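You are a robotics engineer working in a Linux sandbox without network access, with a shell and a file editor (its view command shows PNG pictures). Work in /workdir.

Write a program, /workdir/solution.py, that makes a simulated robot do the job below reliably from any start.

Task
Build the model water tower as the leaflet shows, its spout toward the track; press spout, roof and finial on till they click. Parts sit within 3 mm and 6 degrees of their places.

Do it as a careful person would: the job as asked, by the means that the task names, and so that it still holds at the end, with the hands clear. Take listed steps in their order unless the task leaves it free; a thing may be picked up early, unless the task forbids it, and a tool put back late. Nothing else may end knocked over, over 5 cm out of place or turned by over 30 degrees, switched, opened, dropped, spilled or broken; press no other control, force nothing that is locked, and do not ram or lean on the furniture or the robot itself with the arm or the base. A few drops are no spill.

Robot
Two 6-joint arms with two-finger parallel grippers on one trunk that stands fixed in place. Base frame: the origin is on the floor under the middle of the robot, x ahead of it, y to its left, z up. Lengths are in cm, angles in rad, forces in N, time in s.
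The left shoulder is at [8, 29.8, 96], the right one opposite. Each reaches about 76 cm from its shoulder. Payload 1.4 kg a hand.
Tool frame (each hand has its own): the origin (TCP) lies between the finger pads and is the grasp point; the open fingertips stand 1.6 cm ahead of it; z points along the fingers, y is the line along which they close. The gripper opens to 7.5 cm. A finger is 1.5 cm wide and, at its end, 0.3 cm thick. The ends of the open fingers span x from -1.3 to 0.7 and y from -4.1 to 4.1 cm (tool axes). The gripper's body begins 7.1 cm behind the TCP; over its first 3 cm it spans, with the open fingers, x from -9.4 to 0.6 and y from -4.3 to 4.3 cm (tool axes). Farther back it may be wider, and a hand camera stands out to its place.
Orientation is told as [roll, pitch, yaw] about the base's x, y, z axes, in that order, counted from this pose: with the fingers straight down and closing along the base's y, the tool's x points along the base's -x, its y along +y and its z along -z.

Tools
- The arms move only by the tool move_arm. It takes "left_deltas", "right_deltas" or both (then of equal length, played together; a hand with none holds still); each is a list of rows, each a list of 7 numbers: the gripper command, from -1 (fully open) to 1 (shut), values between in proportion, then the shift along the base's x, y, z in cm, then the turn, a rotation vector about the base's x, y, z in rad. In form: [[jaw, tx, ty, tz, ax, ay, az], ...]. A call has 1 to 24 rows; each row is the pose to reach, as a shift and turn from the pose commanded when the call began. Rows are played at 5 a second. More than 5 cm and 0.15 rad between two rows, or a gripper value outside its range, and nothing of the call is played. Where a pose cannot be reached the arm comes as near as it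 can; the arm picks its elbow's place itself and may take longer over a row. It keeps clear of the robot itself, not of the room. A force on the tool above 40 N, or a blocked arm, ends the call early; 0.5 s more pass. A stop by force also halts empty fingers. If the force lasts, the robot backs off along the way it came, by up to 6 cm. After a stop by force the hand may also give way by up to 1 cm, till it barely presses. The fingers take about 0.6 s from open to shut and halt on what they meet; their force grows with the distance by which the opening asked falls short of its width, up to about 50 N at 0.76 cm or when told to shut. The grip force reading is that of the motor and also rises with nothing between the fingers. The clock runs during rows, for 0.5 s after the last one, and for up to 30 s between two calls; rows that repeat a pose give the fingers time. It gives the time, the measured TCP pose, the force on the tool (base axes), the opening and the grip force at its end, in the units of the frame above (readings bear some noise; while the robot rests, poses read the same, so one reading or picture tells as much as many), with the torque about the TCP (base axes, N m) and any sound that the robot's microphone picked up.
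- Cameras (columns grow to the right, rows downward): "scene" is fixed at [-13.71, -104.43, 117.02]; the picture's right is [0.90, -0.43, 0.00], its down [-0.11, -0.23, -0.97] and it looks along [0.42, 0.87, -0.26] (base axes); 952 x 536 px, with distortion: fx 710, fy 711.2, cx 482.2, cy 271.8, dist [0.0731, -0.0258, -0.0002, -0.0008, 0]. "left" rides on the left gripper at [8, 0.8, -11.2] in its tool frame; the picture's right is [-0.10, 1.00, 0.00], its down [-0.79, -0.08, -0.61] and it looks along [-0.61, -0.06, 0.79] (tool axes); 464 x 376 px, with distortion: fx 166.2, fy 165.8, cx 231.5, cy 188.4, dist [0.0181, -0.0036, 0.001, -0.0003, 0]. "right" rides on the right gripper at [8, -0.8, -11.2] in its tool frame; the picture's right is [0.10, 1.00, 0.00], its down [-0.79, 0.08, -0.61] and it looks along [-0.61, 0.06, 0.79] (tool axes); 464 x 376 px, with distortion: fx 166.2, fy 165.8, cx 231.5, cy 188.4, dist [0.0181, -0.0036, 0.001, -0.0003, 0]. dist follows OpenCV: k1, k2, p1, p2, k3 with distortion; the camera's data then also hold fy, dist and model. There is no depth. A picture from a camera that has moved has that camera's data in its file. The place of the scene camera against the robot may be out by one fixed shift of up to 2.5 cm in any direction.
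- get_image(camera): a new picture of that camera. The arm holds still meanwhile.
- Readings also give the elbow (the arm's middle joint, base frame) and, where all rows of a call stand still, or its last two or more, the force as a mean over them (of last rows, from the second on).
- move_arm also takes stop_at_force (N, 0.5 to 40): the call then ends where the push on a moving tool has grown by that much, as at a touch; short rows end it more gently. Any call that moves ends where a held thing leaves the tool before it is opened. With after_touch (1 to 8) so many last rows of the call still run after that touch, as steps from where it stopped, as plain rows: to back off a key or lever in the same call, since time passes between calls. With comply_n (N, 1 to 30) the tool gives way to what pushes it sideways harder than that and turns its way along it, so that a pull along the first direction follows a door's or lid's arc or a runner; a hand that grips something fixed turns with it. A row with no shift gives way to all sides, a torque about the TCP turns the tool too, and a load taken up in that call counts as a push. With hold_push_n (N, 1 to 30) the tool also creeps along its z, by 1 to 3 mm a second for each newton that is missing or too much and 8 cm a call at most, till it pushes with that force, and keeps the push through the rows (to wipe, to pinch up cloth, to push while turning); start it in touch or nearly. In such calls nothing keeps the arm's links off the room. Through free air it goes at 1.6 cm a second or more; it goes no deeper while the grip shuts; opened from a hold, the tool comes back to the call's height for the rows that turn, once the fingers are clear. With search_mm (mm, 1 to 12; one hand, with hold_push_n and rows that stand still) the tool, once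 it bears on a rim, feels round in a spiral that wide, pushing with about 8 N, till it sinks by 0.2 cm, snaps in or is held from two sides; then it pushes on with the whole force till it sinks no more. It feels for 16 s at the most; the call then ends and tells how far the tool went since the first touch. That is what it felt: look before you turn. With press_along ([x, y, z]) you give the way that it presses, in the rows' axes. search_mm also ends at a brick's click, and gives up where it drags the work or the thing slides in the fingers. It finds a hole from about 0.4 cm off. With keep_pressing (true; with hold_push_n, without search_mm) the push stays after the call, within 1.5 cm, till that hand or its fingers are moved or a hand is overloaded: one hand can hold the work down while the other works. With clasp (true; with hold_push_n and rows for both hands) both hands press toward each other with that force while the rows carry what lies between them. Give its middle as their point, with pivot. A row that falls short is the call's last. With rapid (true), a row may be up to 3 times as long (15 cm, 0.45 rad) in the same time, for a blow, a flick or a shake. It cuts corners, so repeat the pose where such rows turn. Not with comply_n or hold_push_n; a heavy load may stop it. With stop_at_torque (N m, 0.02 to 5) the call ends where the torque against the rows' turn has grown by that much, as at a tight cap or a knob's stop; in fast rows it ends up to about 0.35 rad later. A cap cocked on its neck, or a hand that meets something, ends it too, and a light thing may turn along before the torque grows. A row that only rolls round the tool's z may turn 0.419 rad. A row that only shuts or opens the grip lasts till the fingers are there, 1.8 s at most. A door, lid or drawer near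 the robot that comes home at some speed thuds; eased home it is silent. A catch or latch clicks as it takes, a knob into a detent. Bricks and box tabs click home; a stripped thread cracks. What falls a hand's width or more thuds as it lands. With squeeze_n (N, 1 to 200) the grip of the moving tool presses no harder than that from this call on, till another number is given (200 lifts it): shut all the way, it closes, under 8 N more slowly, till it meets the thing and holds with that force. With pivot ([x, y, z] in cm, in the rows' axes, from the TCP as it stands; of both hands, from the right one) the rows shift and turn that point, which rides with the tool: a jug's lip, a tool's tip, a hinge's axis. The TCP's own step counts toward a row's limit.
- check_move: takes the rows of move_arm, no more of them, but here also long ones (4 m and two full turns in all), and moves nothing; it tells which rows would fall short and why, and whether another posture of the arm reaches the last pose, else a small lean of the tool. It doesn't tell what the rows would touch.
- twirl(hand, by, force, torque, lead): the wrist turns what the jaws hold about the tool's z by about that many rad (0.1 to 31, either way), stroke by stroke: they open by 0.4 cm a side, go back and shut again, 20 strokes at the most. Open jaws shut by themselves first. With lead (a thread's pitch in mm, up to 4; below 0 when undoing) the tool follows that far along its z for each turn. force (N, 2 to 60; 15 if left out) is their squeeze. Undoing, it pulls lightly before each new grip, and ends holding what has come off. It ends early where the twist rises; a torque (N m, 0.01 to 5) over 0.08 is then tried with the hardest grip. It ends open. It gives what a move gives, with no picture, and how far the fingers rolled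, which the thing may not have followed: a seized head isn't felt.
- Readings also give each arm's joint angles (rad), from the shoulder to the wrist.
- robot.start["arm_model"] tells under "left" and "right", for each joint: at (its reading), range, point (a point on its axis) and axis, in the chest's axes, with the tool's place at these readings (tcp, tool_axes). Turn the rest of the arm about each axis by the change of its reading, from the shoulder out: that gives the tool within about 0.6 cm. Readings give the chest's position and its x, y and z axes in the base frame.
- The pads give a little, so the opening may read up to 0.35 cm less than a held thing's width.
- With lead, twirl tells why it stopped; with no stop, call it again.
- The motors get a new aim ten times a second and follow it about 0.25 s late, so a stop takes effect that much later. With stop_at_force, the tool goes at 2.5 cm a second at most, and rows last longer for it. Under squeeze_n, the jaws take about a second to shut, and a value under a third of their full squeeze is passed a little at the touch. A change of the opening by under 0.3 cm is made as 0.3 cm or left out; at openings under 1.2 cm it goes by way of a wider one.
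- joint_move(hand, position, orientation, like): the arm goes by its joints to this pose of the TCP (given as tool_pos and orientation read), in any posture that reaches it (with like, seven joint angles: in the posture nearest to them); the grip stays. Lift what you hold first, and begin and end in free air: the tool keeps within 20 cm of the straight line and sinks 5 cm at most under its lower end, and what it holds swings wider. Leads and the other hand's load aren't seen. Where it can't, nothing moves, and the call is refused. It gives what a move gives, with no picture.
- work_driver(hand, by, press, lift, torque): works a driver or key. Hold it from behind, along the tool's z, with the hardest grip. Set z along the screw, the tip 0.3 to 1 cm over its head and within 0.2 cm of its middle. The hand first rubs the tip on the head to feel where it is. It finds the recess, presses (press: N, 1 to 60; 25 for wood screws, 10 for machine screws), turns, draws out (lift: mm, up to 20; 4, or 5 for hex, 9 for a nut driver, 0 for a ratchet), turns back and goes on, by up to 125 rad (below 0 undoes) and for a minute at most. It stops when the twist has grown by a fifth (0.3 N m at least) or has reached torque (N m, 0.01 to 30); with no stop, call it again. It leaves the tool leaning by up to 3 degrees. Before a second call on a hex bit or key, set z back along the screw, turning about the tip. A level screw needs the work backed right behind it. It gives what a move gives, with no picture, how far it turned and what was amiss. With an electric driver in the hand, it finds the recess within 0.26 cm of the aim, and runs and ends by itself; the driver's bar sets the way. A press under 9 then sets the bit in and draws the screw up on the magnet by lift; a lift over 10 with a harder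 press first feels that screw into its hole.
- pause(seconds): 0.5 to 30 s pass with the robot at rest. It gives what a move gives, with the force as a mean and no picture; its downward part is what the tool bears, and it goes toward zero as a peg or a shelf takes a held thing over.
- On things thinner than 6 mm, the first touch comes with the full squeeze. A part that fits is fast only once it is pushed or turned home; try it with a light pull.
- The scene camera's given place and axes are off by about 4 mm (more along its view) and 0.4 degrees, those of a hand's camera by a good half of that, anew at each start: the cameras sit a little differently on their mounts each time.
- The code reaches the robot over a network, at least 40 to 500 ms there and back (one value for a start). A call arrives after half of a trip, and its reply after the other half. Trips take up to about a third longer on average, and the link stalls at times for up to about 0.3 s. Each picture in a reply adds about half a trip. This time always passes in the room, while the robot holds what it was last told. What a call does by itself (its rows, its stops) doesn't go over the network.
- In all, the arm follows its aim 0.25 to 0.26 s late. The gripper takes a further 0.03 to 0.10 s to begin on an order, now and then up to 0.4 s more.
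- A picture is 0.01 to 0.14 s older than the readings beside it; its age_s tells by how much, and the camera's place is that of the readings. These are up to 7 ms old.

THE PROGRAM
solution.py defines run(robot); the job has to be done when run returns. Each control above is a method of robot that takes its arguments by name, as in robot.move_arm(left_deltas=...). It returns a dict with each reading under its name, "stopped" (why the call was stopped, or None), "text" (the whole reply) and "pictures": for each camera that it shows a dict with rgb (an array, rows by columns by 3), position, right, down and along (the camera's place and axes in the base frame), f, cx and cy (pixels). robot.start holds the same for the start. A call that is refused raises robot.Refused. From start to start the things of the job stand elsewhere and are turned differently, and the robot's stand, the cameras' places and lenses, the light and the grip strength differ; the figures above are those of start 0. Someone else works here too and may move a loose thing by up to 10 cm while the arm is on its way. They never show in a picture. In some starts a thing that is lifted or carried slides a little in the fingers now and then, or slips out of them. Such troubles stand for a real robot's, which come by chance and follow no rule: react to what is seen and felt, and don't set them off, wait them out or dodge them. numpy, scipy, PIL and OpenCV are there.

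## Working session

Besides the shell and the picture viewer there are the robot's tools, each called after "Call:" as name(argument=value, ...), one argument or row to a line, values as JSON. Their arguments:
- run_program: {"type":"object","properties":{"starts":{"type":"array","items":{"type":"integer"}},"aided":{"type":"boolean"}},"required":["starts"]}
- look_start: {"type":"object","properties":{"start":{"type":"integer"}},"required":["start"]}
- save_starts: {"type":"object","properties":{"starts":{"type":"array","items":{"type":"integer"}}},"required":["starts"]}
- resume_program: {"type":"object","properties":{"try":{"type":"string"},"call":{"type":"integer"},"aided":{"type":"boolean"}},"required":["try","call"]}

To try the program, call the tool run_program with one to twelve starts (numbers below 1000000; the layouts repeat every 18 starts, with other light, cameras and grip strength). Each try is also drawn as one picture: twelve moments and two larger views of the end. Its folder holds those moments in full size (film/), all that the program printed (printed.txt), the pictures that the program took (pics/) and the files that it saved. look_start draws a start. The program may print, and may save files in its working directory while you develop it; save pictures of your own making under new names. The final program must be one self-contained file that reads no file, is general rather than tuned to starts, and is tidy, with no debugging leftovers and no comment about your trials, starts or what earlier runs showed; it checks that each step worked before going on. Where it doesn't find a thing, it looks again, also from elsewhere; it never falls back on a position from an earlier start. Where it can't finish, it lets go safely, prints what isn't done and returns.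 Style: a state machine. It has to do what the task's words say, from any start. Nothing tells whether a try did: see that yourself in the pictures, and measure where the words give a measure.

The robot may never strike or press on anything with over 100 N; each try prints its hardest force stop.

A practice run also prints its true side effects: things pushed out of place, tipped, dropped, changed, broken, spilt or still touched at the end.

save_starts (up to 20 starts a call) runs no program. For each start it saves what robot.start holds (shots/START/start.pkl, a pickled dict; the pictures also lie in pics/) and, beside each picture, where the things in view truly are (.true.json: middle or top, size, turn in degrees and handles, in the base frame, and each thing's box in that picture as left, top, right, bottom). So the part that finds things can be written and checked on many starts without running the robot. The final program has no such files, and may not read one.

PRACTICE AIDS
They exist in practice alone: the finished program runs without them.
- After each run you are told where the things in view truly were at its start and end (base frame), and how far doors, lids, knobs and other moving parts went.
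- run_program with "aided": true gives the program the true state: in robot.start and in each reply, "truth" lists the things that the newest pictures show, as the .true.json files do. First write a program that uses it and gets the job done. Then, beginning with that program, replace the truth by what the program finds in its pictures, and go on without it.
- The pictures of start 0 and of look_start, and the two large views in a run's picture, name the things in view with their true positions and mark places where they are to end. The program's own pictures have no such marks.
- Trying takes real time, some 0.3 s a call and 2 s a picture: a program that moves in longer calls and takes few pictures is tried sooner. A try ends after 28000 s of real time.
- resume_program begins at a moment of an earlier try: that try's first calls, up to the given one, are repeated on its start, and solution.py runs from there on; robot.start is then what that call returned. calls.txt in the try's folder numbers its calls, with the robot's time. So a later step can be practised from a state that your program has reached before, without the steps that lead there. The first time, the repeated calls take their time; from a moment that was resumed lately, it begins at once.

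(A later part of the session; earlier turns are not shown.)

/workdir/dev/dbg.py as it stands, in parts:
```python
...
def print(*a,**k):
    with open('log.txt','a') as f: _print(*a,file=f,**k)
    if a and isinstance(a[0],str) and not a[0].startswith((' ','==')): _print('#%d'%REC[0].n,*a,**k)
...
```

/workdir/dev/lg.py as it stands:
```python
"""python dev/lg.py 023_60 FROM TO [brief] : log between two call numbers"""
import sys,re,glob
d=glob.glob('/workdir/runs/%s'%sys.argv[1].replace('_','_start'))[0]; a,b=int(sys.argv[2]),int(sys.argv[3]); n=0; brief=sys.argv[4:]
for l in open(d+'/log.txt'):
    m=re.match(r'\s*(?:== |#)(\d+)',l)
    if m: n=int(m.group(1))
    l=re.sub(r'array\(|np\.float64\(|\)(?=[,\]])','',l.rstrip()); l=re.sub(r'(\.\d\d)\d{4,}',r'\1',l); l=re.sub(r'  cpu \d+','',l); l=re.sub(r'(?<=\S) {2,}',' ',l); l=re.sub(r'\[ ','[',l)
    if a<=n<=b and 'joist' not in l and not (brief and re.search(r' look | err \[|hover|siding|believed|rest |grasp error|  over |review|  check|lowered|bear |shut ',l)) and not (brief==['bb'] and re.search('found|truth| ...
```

Call:
run_program(
  starts=[59,60,17,9,11,12,14],
  aided=true,
)

```text
start 59: the program ran to its end; ended at 1479 s after 890 calls; force stops 0; side effects: none; picture: runs/029_start59/film.png
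truly, at the start (base frame, cm): water tower footing middle [53.0, 9.9, 73.0], turned -173.0 degrees; frost casing middle [56.2, -20.8, 73.0], turned 100.0 degrees; trestle bent middle [35.7, -13.9, 76.6], turned -89.0 degrees; trestle bent middle [45.7, -13.7, 76.6], turned -89.0 degrees; tank platform middle [32.4, 37.6, 74.4], turned 132.0 degrees; water tank middle [48.6, 37.2, 75.1], turned 179.0 degrees; tower ladder middle [45.9, -23.7, 79.2], turned -89.0 degrees; water spout middle [34.5, 28.5, 73.2], turned -61.0 degrees; tank roof middle [31.1, 20.4, 74.2], turned 10.0 degrees; roof finial middle [38.1, 20.4, 72.6], turned -73.0 degrees; tank parts rack middle [39.9, 30.9, 72.8], turned -89.0 degrees; trestle parts rack middle [40.8, -18.3, 72.8], turned -89.0 degrees
truly, at the end (base frame, cm): water tower footing middle [53.1, 9.9, 73.0], turned -173.0 degrees; frost casing middle [53.3, 8.2, 76.7], turned 97.0 degrees; trestle bent middle [53.6, 6.1, 77.0], turned -172.0 degrees; trestle bent middle [53.0, 10.2, 77.0], turned -172.0 degrees; tank platform middle [53.1, 8.8, 81.0], turned -172.0 degrees; water tank middle [53.2, 8.1, 83.5], turned -177.0 degrees; tower ladder middle [44.3, -24.1, 79.1], turned -88.0 degrees; water spout middle [52.5, 13.5, 82.6], turned -173.0 degrees; tank roof middle [53.2, 8.1, 87.2], turned 85.0 degrees; roof finial middle [53.2, 8.1, 89.4], turned -126.0 degrees; tank parts rack middle [39.9, 30.9, 72.8], turned -89.0 degrees; trestle parts rack middle [40.8, -18.3, 72.8], turned -89.0 degrees
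#306 take: the plan for the left hand is out of date
#324 take: the plan for the left hand is out of date
#522 inspect: the roof is not where it was
#678 inspect: the ladder is not where it was
#697 choose: the ladder is not where it was
#719 inspect: the ladder is not where it was
#737 choose: the ladder is not where it was
#755 choose: the ladder is not where it was
#773 choose: the ladder is not where it was
#791 choose: the ladder is not where it was
#809 choose: the ladder is not where it was
#827 choose: the ladder is not where it was
#849 inspect: the ladder is not where it was
#871 inspect: the ladder is not where it was
#889 choose: the ladder is not where it was
#890 not done: ladder

start 60: the program ran to its end; ended at 1388 s after 879 calls; force stops 0; side effects: none; picture: runs/029_start60/film.png
truly, at the start (base frame, cm): water tower footing middle [47.3, 8.7, 73.0], turned -10.0 degrees; frost casing middle [40.0, -19.6, 76.1], turned 75.0 degrees; trestle bent middle [43.5, -13.3, 76.6], turned -92.0 degrees; trestle bent middle [53.5, -13.6, 76.6], turned -92.0 degrees; tank platform middle [31.0, 40.2, 73.4], turned 146.0 degrees; water tank middle [51.9, 41.5, 75.0], turned 57.0 degrees; tower ladder middle [53.2, -23.6, 79.2], turned -92.0 degrees; water spout middle [36.0, 24.0, 73.2], turned 106.0 degrees; tank roof middle [54.4, 26.1, 74.2], turned 161.0 degrees; roof finial middle [45.8, 37.4, 73.2], turned 114.0 degrees; tank parts rack middle [42.5, 31.0, 72.8], turned -90.0 degrees; water tower leaflet middle [74.6, 16.3, 85.3], turned -97.0 degrees; trestle parts rack middle [48.4, -17.9, 72.8], turned -92.0 degrees
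truly, at the end (base frame, cm): water tower footing middle [47.3, 8.7, 73.0], turned -10.0 degrees; frost casing middle [47.7, 10.4, 76.7], turned 80.0 degrees; trestle bent middle [48.0, 12.5, 77.0], turned 170.0 degrees; trestle bent middle [47.3, 8.4, 77.0], turned -10.0 degrees; tank platform middle [47.5, 9.7, 81.0], turned -10.0 degrees; water tank middle [47.6, 10.4, 83.5], turned -105.0 degrees; tower ladder middle [48.3, 14.1, 79.6], turned -11.0 degrees; water spout middle [46.7, 5.0, 82.6], turned -10.0 degrees; tank roof middle [47.6, 10.4, 87.2], turned 121.0 degrees; roof finial middle [47.6, 10.4, 89.4], turned -173.0 degrees; tank parts rack middle [42.5, 31.0, 72.8], turned -90.0 degrees; trestle parts rack middle [48.4, -18.0, 72.8], turned -92.0 degrees
#39 take: the frost casing is not where it was
#337 inspect: the spout is not where it was
#879 the water tower is built

start 17: the program ran to its end; ended at 1074 s after 665 calls; force stops 0; side effects: none; picture: runs/029_start17/film.png
truly, at the start (base frame, cm): water tower footing middle [33.5, 6.7, 73.0], turned 153.0 degrees; frost casing middle [31.7, -26.9, 76.1], turned -12.0 degrees; trestle bent middle [27.7, -13.9, 76.6], turned -90.0 degrees; trestle bent middle [37.7, -13.9, 76.6], turned -90.0 degrees; tank platform middle [26.0, 31.9, 74.1], turned 45.0 degrees; water tank middle [44.4, 37.7, 74.9], turned 75.0 degrees; tower ladder middle [37.8, -23.9, 79.2], turned -90.0 degrees; water spout middle [27.7, 23.2, 73.2], turned -98.0 degrees; tank roof middle [35.8, 31.7, 74.3], turned 78.0 degrees; roof finial middle [35.5, 22.0, 73.2], turned 11.0 degrees; tank parts rack middle [32.9, 30.5, 72.8], turned -84.0 degrees; trestle parts rack middle [32.7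, -18.4, 72.8], turned -90.0 degrees; water tower leaflet middle [65.6, -3.6, 85.3], turned -90.0 degrees
truly, at the end (base frame, cm): water tower footing middle [33.5, 6.7, 73.0], turned 153.0 degrees; frost casing middle [32.7, 5.1, 76.7], turned -118.0 degrees; trestle bent middle [31.7, 3.2, 77.0], turned -27.0 degrees; trestle bent middle [33.6, 7.0, 77.0], turned -27.0 degrees; tank platform middle [33.0, 5.8, 81.0], turned 152.0 degrees; water tank middle [32.7, 5.2, 83.5], turned 79.0 degrees; tower ladder middle [31.0, 1.8, 79.6], turned -27.0 degrees; water spout middle [35.2, 10.0, 82.6], turned 152.0 degrees; tank roof middle [32.7, 5.2, 87.2], turned 37.0 degrees; roof finial middle [32.7, 5.2, 89.4], turned 57.0 degrees; tank parts rack middle [32.9, 30.6, 72.8], turned -84.0 degrees; trestle parts rack middle [32.7, -18.4, 72.8], turned -90.0 degrees
#288 take: there is no clear way for the right arm
#665 the water tower is built

start 9: the program ran to its end; ended at 950 s after 663 calls; force stops 0; side effects: none; picture: runs/029_start9/film.png
truly, at the start (base frame, cm): water tower footing middle [54.5, 3.4, 73.0], turned 132.0 degrees; frost casing middle [45.9, -24.4, 76.1], turned 138.0 degrees; trestle bent middle [37.5, -18.5, 76.6], turned -90.0 degrees; trestle bent middle [47.5, -18.5, 76.6], turned -90.0 degrees; tank platform middle [38.6, 36.9, 73.8], turned -40.0 degrees; water tank middle [54.2, 28.7, 75.0], turned 16.0 degrees; tower ladder middle [47.5, -28.5, 79.2], turned -90.0 degrees; water spout middle [33.3, 23.4, 73.2], turned -166.0 degrees; tank roof middle [45.1, 19.6, 74.3], turned -121.0 degrees; roof finial middle [31.5, 18.7, 73.2], turned 67.0 degrees; tank parts rack middle [42.5, 26.0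, 72.8], turned -90.0 degrees; trestle parts rack middle [42.5, -23.0, 72.8], turned -90.0 degrees
truly, at the end (base frame, cm): water tower footing middle [54.5, 3.4, 73.0], turned 132.0 degrees; frost casing middle [53.2, 2.2, 76.7], turned -138.0 degrees; trestle bent middle [51.6, 0.8, 77.0], turned -48.0 degrees; trestle bent middle [54.8, 3.6, 77.0], turned -48.0 degrees; tank platform middle [53.8, 2.7, 81.0], turned 132.0 degrees; water tank middle [53.3, 2.2, 83.5], turned 12.0 degrees; tower ladder middle [50.5, -0.3, 79.6], turned -48.0 degrees; water spout middle [57.3, 5.9, 82.6], turned 134.0 degrees; tank roof middle [53.3, 2.2, 87.2], turned -166.0 degrees; roof finial middle [53.3, 2.2, 89.4], turned -67.0 degrees; tank parts rack middle [42.5, 26.0, 72.8], turned -90.0 degrees; trestle parts rack middle [42.5, -23.0, 72.8], turned -90.0 degrees
#663 the water tower is built

start 11: the program ran to its end; ended at 939 s after 611 calls; force stops 0; side effects: none; picture: runs/029_start11/film.png
truly, at the start (base frame, cm): water tower footing middle [40.5, 6.6, 73.0], turned -3.0 degrees; frost casing middle [40.2, -20.6, 76.1], turned -22.0 degrees; trestle bent middle [37.5, -13.5, 76.6], turned -90.0 degrees; trestle bent middle [47.5, -13.5, 76.6], turned -90.0 degrees; tank platform middle [54.9, 21.5, 73.4], turned -26.0 degrees; water tank middle [50.3, 38.5, 75.1], turned -43.0 degrees; tower ladder middle [47.5, -23.5, 79.2], turned -90.0 degrees; water spout middle [41.0, 38.8, 73.5], turned 95.0 degrees; tank roof middle [43.4, 20.8, 74.3], turned 109.0 degrees; roof finial middle [48.5, 31.3, 73.2], turned -4.0 degrees; trestle parts rack middle [42.5, -18.0, 72.8], turned -90.0 degrees; tank parts rack middle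 [42.5, 30.1, 72.8], turned -85.0 degrees
truly, at the end (base frame, cm): water tower footing middle [40.5, 6.6, 73.0], turned -3.0 degrees; frost casing middle [40.6, 8.4, 76.7], turned -94.0 degrees; trestle bent middle [40.7, 10.5, 77.0], turned -3.0 degrees; trestle bent middle [40.5, 6.3, 77.0], turned -3.0 degrees; tank platform middle [40.6, 7.6, 81.0], turned -3.0 degrees; water tank middle [40.7, 8.3, 83.5], turned -18.0 degrees; tower ladder middle [40.8, 12.1, 79.6], turned -3.0 degrees; water spout middle [40.3, 2.9, 82.6], turned -4.0 degrees; tank roof middle [40.7, 8.3, 87.2], turned 124.0 degrees; roof finial middle [40.7, 8.3, 89.4], turned 149.0 degrees; tank parts rack middle [42.5, 30.1, 72.8], turned -85.0 degrees; trestle parts rack middle [42.5, -18.0, 72.8], turned -90.0 degrees
#611 the water tower is built

start 12: the program ran to its end; ended at 1441 s after 1172 calls; force stops 0; side effects: none; picture: runs/029_start12/film.png
truly, at the start (base frame, cm): water tower footing middle [54.5, -4.8, 73.0], turned -82.0 degrees; frost casing middle [41.3, -32.1, 76.1], turned -21.0 degrees; trestle bent middle [36.6, -23.0, 76.6], turned -93.0 degrees; trestle bent middle [46.6, -23.5, 76.6], turned -93.0 degrees; tank platform middle [31.0, 31.5, 73.7], turned 33.0 degrees; water tank middle [52.8, 25.0, 75.1], turned 58.0 degrees; tower ladder middle [46.1, -33.5, 79.2], turned -93.0 degrees; water spout middle [45.4, 24.1, 73.2], turned 75.0 degrees; tank roof middle [51.7, 12.9, 74.3], turned -107.0 degrees; roof finial middle [41.6, 17.5, 73.2], turned 109.0 degrees; trestle parts rack middle [41.4, -27.7, 72.8], turned -93.0 degrees; tank parts rack middle [42.5, 21.0, 72.8], turned -90.0 degrees
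truly, at the end (base frame, cm): water tower footing middle [54.6, -4.8, 73.0], turned -82.0 degrees; frost casing middle [56.4, -4.6, 76.7], turned 10.0 degrees; trestle bent middle [58.5, -4.3, 77.0], turned -82.0 degrees; trestle bent middle [54.3, -4.9, 77.0], turned -82.0 degrees; tank platform middle [55.6, -4.8, 81.0], turned -82.0 degrees; water tank middle [56.3, -4.7, 83.5], turned 31.0 degrees; tower ladder middle [60.0, -4.1, 79.6], turned -83.0 degrees; water spout middle [50.9, -5.3, 82.6], turned -85.0 degrees; tank roof middle [56.3, -4.7, 87.2], turned -110.0 degrees; roof finial middle [56.3, -4.7, 89.4], turned 172.0 degrees; trestle parts rack middle [41.4, -27.7, 72.8], turned -93.0 degrees; tank parts rack middle [42.5, 21.0, 72.8], turned -90.0 degrees
#264 fit: the bent does not go in
#707 fit: the roof does not go in
#1075 fit: the ladder does not go in
#1132 fit: the plan for the left hand is out of date
#1172 the water tower is built

start 14: the program ran to its end; ended at 1337 s after 1004 calls; force stops 0; side effects: none; picture: runs/029_start14/film.png
truly, at the start (base frame, cm): water tower footing middle [51.1, 3.1, 73.0], turned -33.0 degrees; frost casing middle [45.8, -9.9, 73.3], turned 90.0 degrees; trestle bent middle [35.9, -18.0, 76.6], turned -91.0 degrees; trestle bent middle [45.9, -18.1, 76.6], turned -91.0 degrees; tank platform middle [30.9, 23.2, 73.4], turned -13.0 degrees; water tank middle [55.0, 35.6, 74.9], turned -29.0 degrees; tower ladder middle [45.8, -28.1, 79.2], turned -91.0 degrees; water spout middle [47.4, 37.0, 72.7], turned 90.0 degrees; tank roof middle [46.4, 20.2, 74.3], turned -38.0 degrees; roof finial middle [31.7, 6.3, 72.6], turned 120.0 degrees; trestle parts rack middle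 [40.9, -22.6, 72.8], turned -91.0 degrees; tank parts rack middle [42.5, 26.0, 72.8], turned -90.0 degrees
truly, at the end (base frame, cm): water tower footing middle [51.2, 3.2, 73.0], turned -33.0 degrees; frost casing middle [52.2, 4.7, 76.7], turned -123.0 degrees; trestle bent middle [53.3, 6.4, 77.0], turned -33.0 degrees; trestle bent middle [51.0, 2.9, 77.0], turned -33.0 degrees; tank platform middle [51.8, 4.1, 81.0], turned -33.0 degrees; water tank middle [52.3, 4.7, 83.5], turned -123.0 degrees; tower ladder middle [54.2, 7.8, 79.6], turned -33.0 degrees; water spout middle [49.3, 0.1, 82.6], turned -32.0 degrees; tank roof middle [52.3, 4.7, 87.2], turned 6.0 degrees; roof finial middle [52.3, 4.7, 89.4], turned -164.0 degrees; tank parts rack middle [42.5, 26.0, 72.8], turned -90.0 degrees; trestle parts rack middle [40.9, -22.6, 72.8], turned -91.0 degrees
#163 fit: the frost casing does not go in
#412 fit: the plan for the right hand is out of date
#1004 the water tower is built
```

```bash
cd /workdir; grep -n "TRUE MOVE ladder\|TRUE MOVE trestle" runs/029_start59/log.txt | head; python dev/lg.py 029_59 668 722 | cut -c1-200 | grep -v "review \(foot\|tank\|leaf\|bent\|frost\|plat\|spout\|roof\|finial\)"
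```

```text
43:   #38 TRUE MOVE ladder [ 45.4 -24.2  79.2] [ 44.4 -24.9  79.1] -86.0 18
818:   #677 TRUE MOVE ladder [ 44.4 -24.9  79.1] [ 44.3 -24.1  79.1] -88.0 16
   #668 look l foo[0.66/144] tan[0.89/14] atform[0.50/56] roof[0.84/56]
         roof err [0.25 0.01 -0.17] y258 t0
  lean -0.06
== 671 CHECK finial
   #672 look l foo[0.61/172] tre[0.67/135] atform[0.49/54] roof[0.83/53] finial[0.63/17]
   #673 look r foo[0.53/207] atform[0.47/49] roof[0.72/54] finial[0.63/25]
         finial err [0.18 0.03 -0.06] y47 t0
  check [0.011 0.014 -0.154 -0.005 0.006 -0. ] lean 0.05
== 673 CHOOSE finial
      truth [53.2 8.1 89.4] (-126.0, 0) est [52.675 8.189 89.321] 112 0
== 673 INSPECT ladder
   #676 look r tre[0.59/146] foo[0.75/114]
   #677 TRUE MOVE ladder [44.4 -24.9 79.1] [44.3 -24.1 79.1] -88.0 16
   #678 look r tre[0.67/101]
      review ladder 0.10/138! 0.07/163!
      colour ladder -0.10
      believed (-81, 'ladder', [45.054, -23.676, 79.241], [-0.003, 0.001, 1. ], '0.13/142! 0.07/162!')
      NOT found 18 ladder [43.346 -24.805 79.608] [-0.272 -0.126 0.954] 0.33/191! 0.64/98
      NOT found -9 ladder [51.151 -28.791 74.796] [-0.876 0.466 0.127] 0.04/108! 0.73/52
inspect: the ladder is not where it was
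== 678 RECOVER ladder
== 678 SURVEY ladder
      review trestle rack 0.79/137 0.66/152 0.71/248 0.58/201
      NOT found 17 ladder [44.767 7.037 73.762] [-0.118 0.993 -0.011] 0.35/61! 0.48/39 0.59/67
      NOT found 9 ladder [22.259 12.288 78.197] [0.188 0.195 0.963] 0.31/53! 0.31/34! 0.55/81
== 697 CHOOSE ladder
choose: the ladder is not where it was
== 697 RECOVER ladder
== 698 SURVEY ladder
      review trestle rack 0.68/138 0.76/176 0.73/247 0.57/257
      found 42 ladder [43.316 -23.928 79.647] [-0.266 -0.054 0.962] 0.57/47 0.46/94 0.41/85
      found -9 ladder [66.174 -7.586 78.126] [-0.181 -0.076 0.981] 0.27/18! 0.19/27! 0.15/11!
== 715 CHOOSE ladder
      truth [44.3 -24.1 79.1] (-88.0, 16) est [43.316 -23.928 79.647] 91 16
== 715 INSPECT ladder
   #717 look r tre[0.55/252] foo[0.53/78]
   #719 look r tre[0.72/240] foo[0.57/60]
      believed (10, 'ladder', [43.344, -23.94 , 79.636], [-0.265, -0.054, 0.963], '0.60/66 0.22/75!')
      NOT found 10 ladder [43.344 -23.94 79.636] [-0.265 -0.054 0.963] 0.60/66 0.22/75!
      NOT found 9 ladder [43.192 -23.913 79.88 ] [-0.26 -0.052 0.964] 0.54/74 0.24/85!
inspect: the ladder is not where it was
== 719 RECOVER ladder
== 720 SURVEY ladder
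      review trestle rack 0.75/157 0.63/171 0.59/275 0.58/224
      NOT found 16 ladder [44.801 7.199 73.821] [-0.102 0.994 -0.036] 0.54/75 0.42/32 0.34/37!
      NOT found 9 ladder [21.059 22.255 72.933] [0.014 0.999 0.05 ] 0.23/57! 0.55/61 0.41/56
```

```bash
cd /workdir; for r in 12 14 60; do echo "=== $r"; python - <<EOF
import re
L=open('runs/029_start$r/log.txt').read().split('\n')
out=[];cur=None
for l in L:
    m=re.match(r'== (\d+) (\w+) (.*?)\s+cpu',l)
    if m:
        if cur: out.append(cur)
        cur='%s %s:'%(m.group(1),m.group(3)) if m.group(2)=='FIT' else None
    elif cur:
        m=re.search(r'home sunk (\S+)',l)
        if m: cur+=' H'+m.group(1)
        m=re.search(r'over 0.7 sunk (\S+)',l)
        if m: cur+=' m'+m.group(1)
        if 'hover' in l: cur+='.'
print('\n'.join(out))
EOF
done
```

```text
=== 12
42 frost casing:. m0.17. m0.54 H0.81
90 bent:. m0.41 H0.83
135 bent:... m0.24..... m0.20.. m0.26. m0.14.. m0.19.... m0.23... m0.15. m0.18. m0.10
273 bent:. m0.54 H0.91
351 platform:. H0.54
433 spout:...
527 tank:.. m0.58 H0.69
579 roof:.. m0.31 H0.34.. m0.35 H0.35..... m0.30 H0.35.. m0.29. m-0.06. m0.28. m0.41 H0.45..... m0.16.. m0.03
715 roof:.... H0.44
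806 finial:... m0.50 H0.50
942 ladder:... m0.11.. m0.16.. m0.06. m0.09. m0.02.... m0.12.. m0.04..... m0.00... m0.13
1086 ladder:.. m0.16. m0.13.. m-0.02
1141 ladder:... H0.86
=== 14
35 frost casing:. m0.14... m0.05. m0.12.... m0.13... m0.10.... m0.11.. m0.12.. m0.09.. m0.05
204 frost casing:. m0.17. m0.48 H0.78
251 bent:..... m0.56 H0.82
306 bent:. m0.07... m0.16.... m0.21.... m0.16.. m0.18..... m0.14
427 bent:. m0.15... m0.24... m0.07.. m0.65 H0.86
517 platform:. m0.53 H0.57
622 spout:..
719 tank:..... H0.67
786 roof:..... H0.64
853 finial:. m-0.11. m-0.12. m-0.11.. m-0.05.. m0.38 H0.38
976 ladder:. m0.63 H0.82
=== 60
113 frost casing:..... m0.19.. m0.55 H0.77
176 bent:..... m0.24... m0.53 H0.86
246 bent:.. H0.84
292 platform:... H0.62
467 spout:...
578 tank:. H0.76
627 roof:. H0.71
686 finial:.. m0.26. m0.23. m0.26... m0.17.. H0.73
834 ladder:. m0.17.... m0.53 H0.81
```

```bash
cd /workdir; ls; wc -l src/*; cp -r src src_bak8; ls runs | tail -20
```

```text
dev
m.png
m1.png
m2.png
m3.png
m_casing.png
m_finial.png
m_roof.png
m_spout.png
pics
runs
shots
solution.py
src
src_bak1
src_bak2
src_bak3
src_bak4
src_bak5
src_bak6
src_bak7
start0
tmp
tt.py
      0 src/__pycache__
    192 src/a_geom.py
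    179 src/b_shape.py
    258 src/c_view.py
    200 src/d_parts.py
    407 src/e_world.py
    292 src/f_move.py
    244 src/g_grasp.py
    323 src/h_find.py
      7 src/head.txt
    343 src/i_hands.py
    318 src/k_job.py
   2763 total
023_start62
023_start64
023_start69
024_start0
025_start0
026_start0
027_start0
028_start16
028_start17
028_start59
028_start60
028_start62
028_start69
029_start11
029_start12
029_start14
029_start17
029_start59
029_start60
029_start9wc: src/__pycache__: Is a directory
```

```bash
cd /workdir; cat src/k_job.py
```

```text
from i_hands import *
from enum import Enum
from functools import partial

# ----------------------------------------------------------------------------
# The state machine
# ----------------------------------------------------------------------------
State = Enum("State", "SURVEY CHOOSE INSPECT PLAN TAKE EXAMINE SET_DOWN FIT REGRIP PRESS RELEASE CHECK RECOVER FINISH")
MOST_TROUBLES = 16


class Builder(Hands):
    """Each state has a method of its name that does its work and gives the next state.

    body is the part that is worked on, hold the grip that the next state uses;
    unsure tells that it could not be made out how the body sits in the fingers,
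    again that the latest trouble is the same as the one before.
    """

    def __init__(self, robot):
        super().__init__(robot)
        self.body = self.hold = self.trouble = None
        self.troubles = self.surveys = self.straightenings = 0
        self.unsure = self.again = False

    def build(self, state=State.SURVEY):
        while state:
            self.entering(state)  #DBG
            try:
                state = getattr(self, "on_" + state.name.lower())()
            except Exception as trouble:
                print("%s: %s" % (state.name.lower(), trouble))
                isinstance(trouble, Trouble) or print("CRASH " + traceback.format_exc())  #DBG
                if self.hold and (type(trouble) is Trouble or state in (State.TAKE, State.REGRIP)):
                    self.body.failed.append(self.hold)
                self.trouble, self.again = trouble, str(trouble) == str(self.trouble)
                self.troubles += 0.5 if isinstance(trouble, Outdated) else 1
                state = State.RECOVER if self.troubles <= MOST_TROUBLES else State.FINISH

    # -- finding things
    def on_survey(self):
        """Looks the whole table over and finds what is not where it was believed to be."""
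        views = []
        if not self.surveys:
            for arm in self.arms:
                views.append(self.photograph(arm))
                self.measure_fingers(views[-1])
        self.surveys += 1
        views += self.overview(self.surveys > 1)
        unseen = [body for body in self.landmarks + [self.leaflet] if not self.review(body, views, ((22, -48), (85, 52)))]
        for view, body in itertools.product(views, self.landmarks):
            if body not in unseen:
                self.measure(view, body)
        if unseen and unseen[0] in self.landmarks:
            raise Missing(unseen[0])
        right, left = self.trestle_rack.T[1, 3], self.tank_rack.T[1, 3]
        self.wall = left + 31
        for body in self.parts:
            if body.T is None and not self.step and self.slots(body):
                self.plug(body, self.trestle_rack, self.slots(body)[0], IN_SLOT)
        for body in sorted(self.parts, key=lambda body: (not body.base, -body.shape.radius * (body.part is not CASING or 0.7))):
            if body.base and not body.holder:
                if self.absent(self.glance(body, views), body) and not (body.part is CASING and self.platform.base):
                    self.doubt([body])
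            elif not body.holder and not self.review(body, views, ((20, right - 18), (68, left + 22))):
                body.T = None
        return State.SURVEY if self.surveys == 1 and len(self.known()) < len(self.bodies) else State.CHOOSE

    def doubt(self, bodies):
        """Those of the bodies that are built in have to be checked again."""
        for step in self.steps:
            step.checked &= step.body not in bodies

    def glance(self, body, views):
        """Follows the body in the nearest of the views, and gives these."""
        near = sorted(views, key=lambda view: norm(view.T[:3, 3] - body.centre))[:4]
        self.follow(near, body)
        print("      review", body.name, " ".join("%.2f/%.0f%s" % (f.match, f.count, "" if f.good else "!") for f in [view.fits[body] for view in near]))  #DBG
        return near

    def review(self, body, views, area):
        """Checks that the body is where it was; if not, looks for it, and takes what is plugged into it along.
        Tells whether its place is known."""
        gone = body.T is None
        if not gone:
            near = self.glance(body, views)
            match, gone = overall([view.fits[body] for view in near]), self.absent(near, body)
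            if not gone and (body.base or match > (0.55 if body.part.pinches else 0.45)):
                return True
        before, riders = self.snapshot(), [(rider, inv(body.T) @ rider.T) for rider in self.stack(body)[1:]]
        for rider, _ in riders:
            rider.T = None
        due = body is self.body and all(base.T is not None for base in self.step.bases)
        if not self.locate(body, views, area, self.slots(body) + ([self.step.seat] if due else [])):
            self.restore(before)
            return not gone or bool(riders) and bool(body.part.pinches)
        for rider, T in riders:
            self.plug(rider, rider.base, body.T @ T, spread(0.05, 0.01))
        return True

    def on_choose(self):
        """Picks the first step that is not done, the body for it, and what it needs."""
        self.hold = None
        for step in self.steps:
            if step.body and not step.body.base:
                step.body, step.sat, step.clicked = None, False, False
        step = next((step for step in self.steps if not step.done), None)
        if step is None:
            if abs(self.lean) < 0.22 or self.straightenings == 3:
                return State.FINISH
            self.straightenings += 1
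            step = max(self.steps, key=lambda step: step.seat[2, 3])
        held = next((arm.load for arm in self.arms if arm.load), None)
        spare = [body for body in self.parts if body.part is step.part and all(body is not s.body for s in self.steps)]
        self.step, self.body = step, held or step.body or min(spare, key=lambda body: body.T is None)
        if step.body and not step.checked:
            self.body = step.body
            return State.CHECK
        if self.body.T is None:
            raise Missing(self.body)
        return State.EXAMINE if held else State.REGRIP if step.body else State.INSPECT

    def on_inspect(self):
        """Takes a close look at the body and its neighbours, with the hand above it in case it is moved."""
        body, views, believed = self.body, [], self.body.centre
        floor = TABLE_Z if body.base else apply(body.T, body.shape.vertices)[:, 2].max() - 1
        for _ in range(2):
            views.append(self.close_view(body, views, (0.75, 1.05), floor=floor))
        area = believed[:2] - body.shape.radius - 2, believed[:2] + body.shape.radius + 2
        near_seat = norm(believed - apply(self.step.seat, body.shape.centre)) < 2
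        if not (self.review(body, views, area) if body.base else
                self.locate(body, views, area, [self.step.seat] * int(near_seat))):
            body.T, body.base = None, None
            body.decoys.append(believed)
            raise Missing(body)
        if norm(body.centre - believed) > 2.5:
            raise Outdated("the %s has moved" % body.name)
        if self.step.sits(body):
            return self.count_in(body)
        slot = next((slot for slot in self.slots(body) if body.part.alike(body.T, slot)), None)
        if slot is not None:
            body.base = self.trestle_rack
        elif not body.base:
            self.rest(body)
        for other in self.known([body]):
            if other in self.parts and not other.base and norm(other.centre - body.centre) < 12:
                self.follow(views, other)
        if body.part is CASING:
            self.tell_ends(body, views)
        return State.PLAN

    def tell_ends(self, casing, views):
        """Looks at the casing from more sides till it is clear which end is its foot."""
        evidence = sum(self.siding(view, casing) for view in views)
        rises = (0.3, 0.5) if abs(casing.T[2, 2]) > 0.7 else (1.0, 1.3)
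        while abs(evidence) < 1 and len(views) < 6:
            views.append(self.close_view(casing, views[-2:], rises, [casing]))
            evidence += self.siding(views[-1], casing)
        print("      upright", evidence, casing.T[:3, 2])  #DBG
        if evidence + 0.4 * casing.T[2, 2] < 0:
            self.reframe(casing, pose(rot(np.pi * X), casing.shape.high[2] * Z))

    # -- moving a part
    def on_plan(self):
        """Finds the holds that bring the body to its seat, or else to a free place."""
        body, step, self.hold = self.body, self.step, None
        plan = Plan(self, body, grips_of(body.part))
        holds = plan.to_seat(step.seat, step.entry) if body.part is step.part and not self.unsure else None
        self.unsure = False
        direct = bool(holds) and len(holds) == 2
        if holds is None:
            holds, self.troubles = plan.to_station(), self.troubles + 1
        if holds is None and not body.holder:
            holds = Plan(self, body, twisted_grips(body.part)).in_place()
        if holds is None or self.troubles > MOST_TROUBLES:
            raise Trouble("there is no way to move the %s" % body.name)
        print("   plan", [(h.arm.name, h.tool[:3, 3].round(1), h.tool[:3, 2].round(2), float(h.width), h.opening and float(h.opening)) for h in holds], getattr(plan, "cost", None))  #DBG
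        self.hold = holds[bool(body.holder)]
        return State.TAKE if not body.holder else State.FIT if direct else State.SET_DOWN

    def on_take(self):
        self.take(self.body, self.hold)
        doubt = math.sqrt(self.cov.diagonal()[self.body.slot[:3]].sum())
        return State.EXAMINE if doubt > 0.16 else State.PLAN

    def on_examine(self):
        """Finds out, with the other hand's camera, how the body sits in the fingers."""
        body, arm = self.body, self.body.holder
        self.hold_up(arm)
        views = self.look([arm])
        with suppress(Trouble):
            for _ in range(2):
                views.append(self.close_view(body, views, (0.45, 0.75, 1.05)))
        if not body.holder:
            raise Missing(body)
        self.loosen(body, SLIPPED)
        self.unsure = not self.locate_held(body, views)
        return State.PLAN

    def on_set_down(self):
        self.troubles += 0.25
        self.set_down(self.body, self.hold)
        return State.CHOOSE

    def on_fit(self):
        step, body = self.step, self.body
        self.fit(body, self.hold, step)
        step.body, step.checked, body.base = body, False, step.base
        steep = self.hold.arm.tool[2, 2] < -0.8 and step.part is not SPOUT
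        return State.PRESS if step.to_press and steep else State.RELEASE

    def on_regrip(self):
        """Takes hold of a fitted body from above."""
        self.sway(0.1)
        holds = Plan(self, self.body, press_grips(self.body.part), 0 * Z).in_place()
        if holds is None:
            self.step.presses += 1
            raise Trouble("there is no way to press the %s" % self.body.name)
        self.hold = holds[0]
        print("   plan", [(h.arm.name, h.tool[:3, 3].round(1), h.tool[:3, 2].round(2), h.width, h.opening) for h in holds[:1]])  #DBG
        if self.body.part is not SPOUT:
            self.grasp(self.body, self.hold)
            self.body.base = self.step.base
        return State.PRESS

    def on_press(self):
        step, body = self.step, self.body
        step.checked = False
        if body.holder:
            self.bear(body.holder, body.centre)
        else:
            self.pinch_home(body, self.hold)
        self.loosen(body, spread([0.05, 0.05, 0.1], 0.01))
        step.presses += 1
        if not step.clicked:
            body.failed.append(self.hold)
        return State.RELEASE if body.holder else State.CHECK

    def on_release(self):
        if self.platform.base and self.body.part is not LADDER:
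            self.straighten(self.hold.arm, self.step)
        self.release(self.body, self.hold)
        self.sway(0.15)
        return State.CHECK

    def on_check(self):
        """Looks whether the body sits in its seat; if it does not, it counts as loose again."""
        step, body, self.hold = self.step, self.body, None
        focus = [self.platform] * bool(self.platform.base) + step.bases + [body]
        near = [arm for arm in self.arms if norm(arm.camera[:3, 3] - body.centre) < 30]
        views = self.look(near, focus) if near else []
        print("  check", step.offset(body), "lean %.2f" % self.lean)  #DBG
        while len(views) < 2 or len(views) < 5 and not (seen(views, body) and step.sits(body)):
            self.loosen(body, ROCKED * (len(views) > 1))
            views.append(self.close_view(body, views[-2:], LOW_RISES, focus, step.anchors))
            print("  check", step.offset(body), "lean %.2f" % self.lean)  #DBG
        if self.absent(views, body) if step.sat else not seen(views, body):
            body.base = None
            raise Missing(body)
        if not step.sits(body) and not step.clicked:
            body.base = None
            raise Trouble("the %s does not sit in its place" % body.name)
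        return self.count_in(body)

    def count_in(self, body):
        step = self.step
        step.body, step.sat, step.checked, body.base = body, True, True, step.base
        self.tie(body, step.base, nudged(body.T, -step.offset(body)), spread([0.05, 0.05, 0.12], 0.03))
        return State.CHOOSE

    # -- when things go wrong, and the end
    def free_hands(self):
        """Eases both hands off, lets go of what is fitted, and gets them out of whatever they are near."""
        for arm in sorted(self.arms, key=lambda arm: not arm.load):
            near = Room(self, arm, [arm.load]).clearance(arm.q, arm.width, self.load_of(arm)) < 0.8
            if near or norm(gap(arm.sent, arm.read)[:3]) > 0.5:
                self.glide(arm, arm.read, 0.5)
            if arm.load and arm.load.base:
                opening = arm.width + 0.8
                self.let_go(arm.load)
                self.withdraw(arm, opening)
            elif near and arm.load:
                self.glide(arm, shifted(arm.sent, 1.5 * Z), 0.5)
            elif near:
                self.withdraw(arm, arm.width + 0.6)

    def on_recover(self):
        self.hold, missing = None, isinstance(self.trouble, Missing)
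        if self.step and not isinstance(self.trouble, Outdated):
            touched = any(norm(arm.tool[:3, 3] - self.step.seat[:3, 3]) < 14 for arm in self.arms)
            if touched:
                self.doubt(self.step.bases + [self.body])
                self.sway(0.2)
        self.free_hands()
        for arm in self.arms * self.again:
            with suppress(Trouble):
                self.park(arm)
        return State.SURVEY if missing or not self.step else State.CHOOSE

    def on_finish(self):
        """Sets down what a hand still holds, takes both hands clear, and tells what is not done."""
        for action in [self.free_hands] + [partial(act, arm) for act in (self.put_away, self.park) for arm in self.arms]:
            try:
                action()
            except Exception as trouble:
                print("finish: %s" % trouble)
        undone = [step.part.name + (" (no click heard)" if step.done else "") for step in self.steps
                  if not step.done or step.click and not step.clicked]
        print("not done: " + ", ".join(undone) if undone else "the water tower is built")

    def put_away(self, arm):
        holds = arm.load and Plan(self, arm.load, grips_of(arm.load.part)).to_station()
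        if holds:
            self.set_down(arm.load, holds[1])


def run(robot):
    Builder(robot).build()
```

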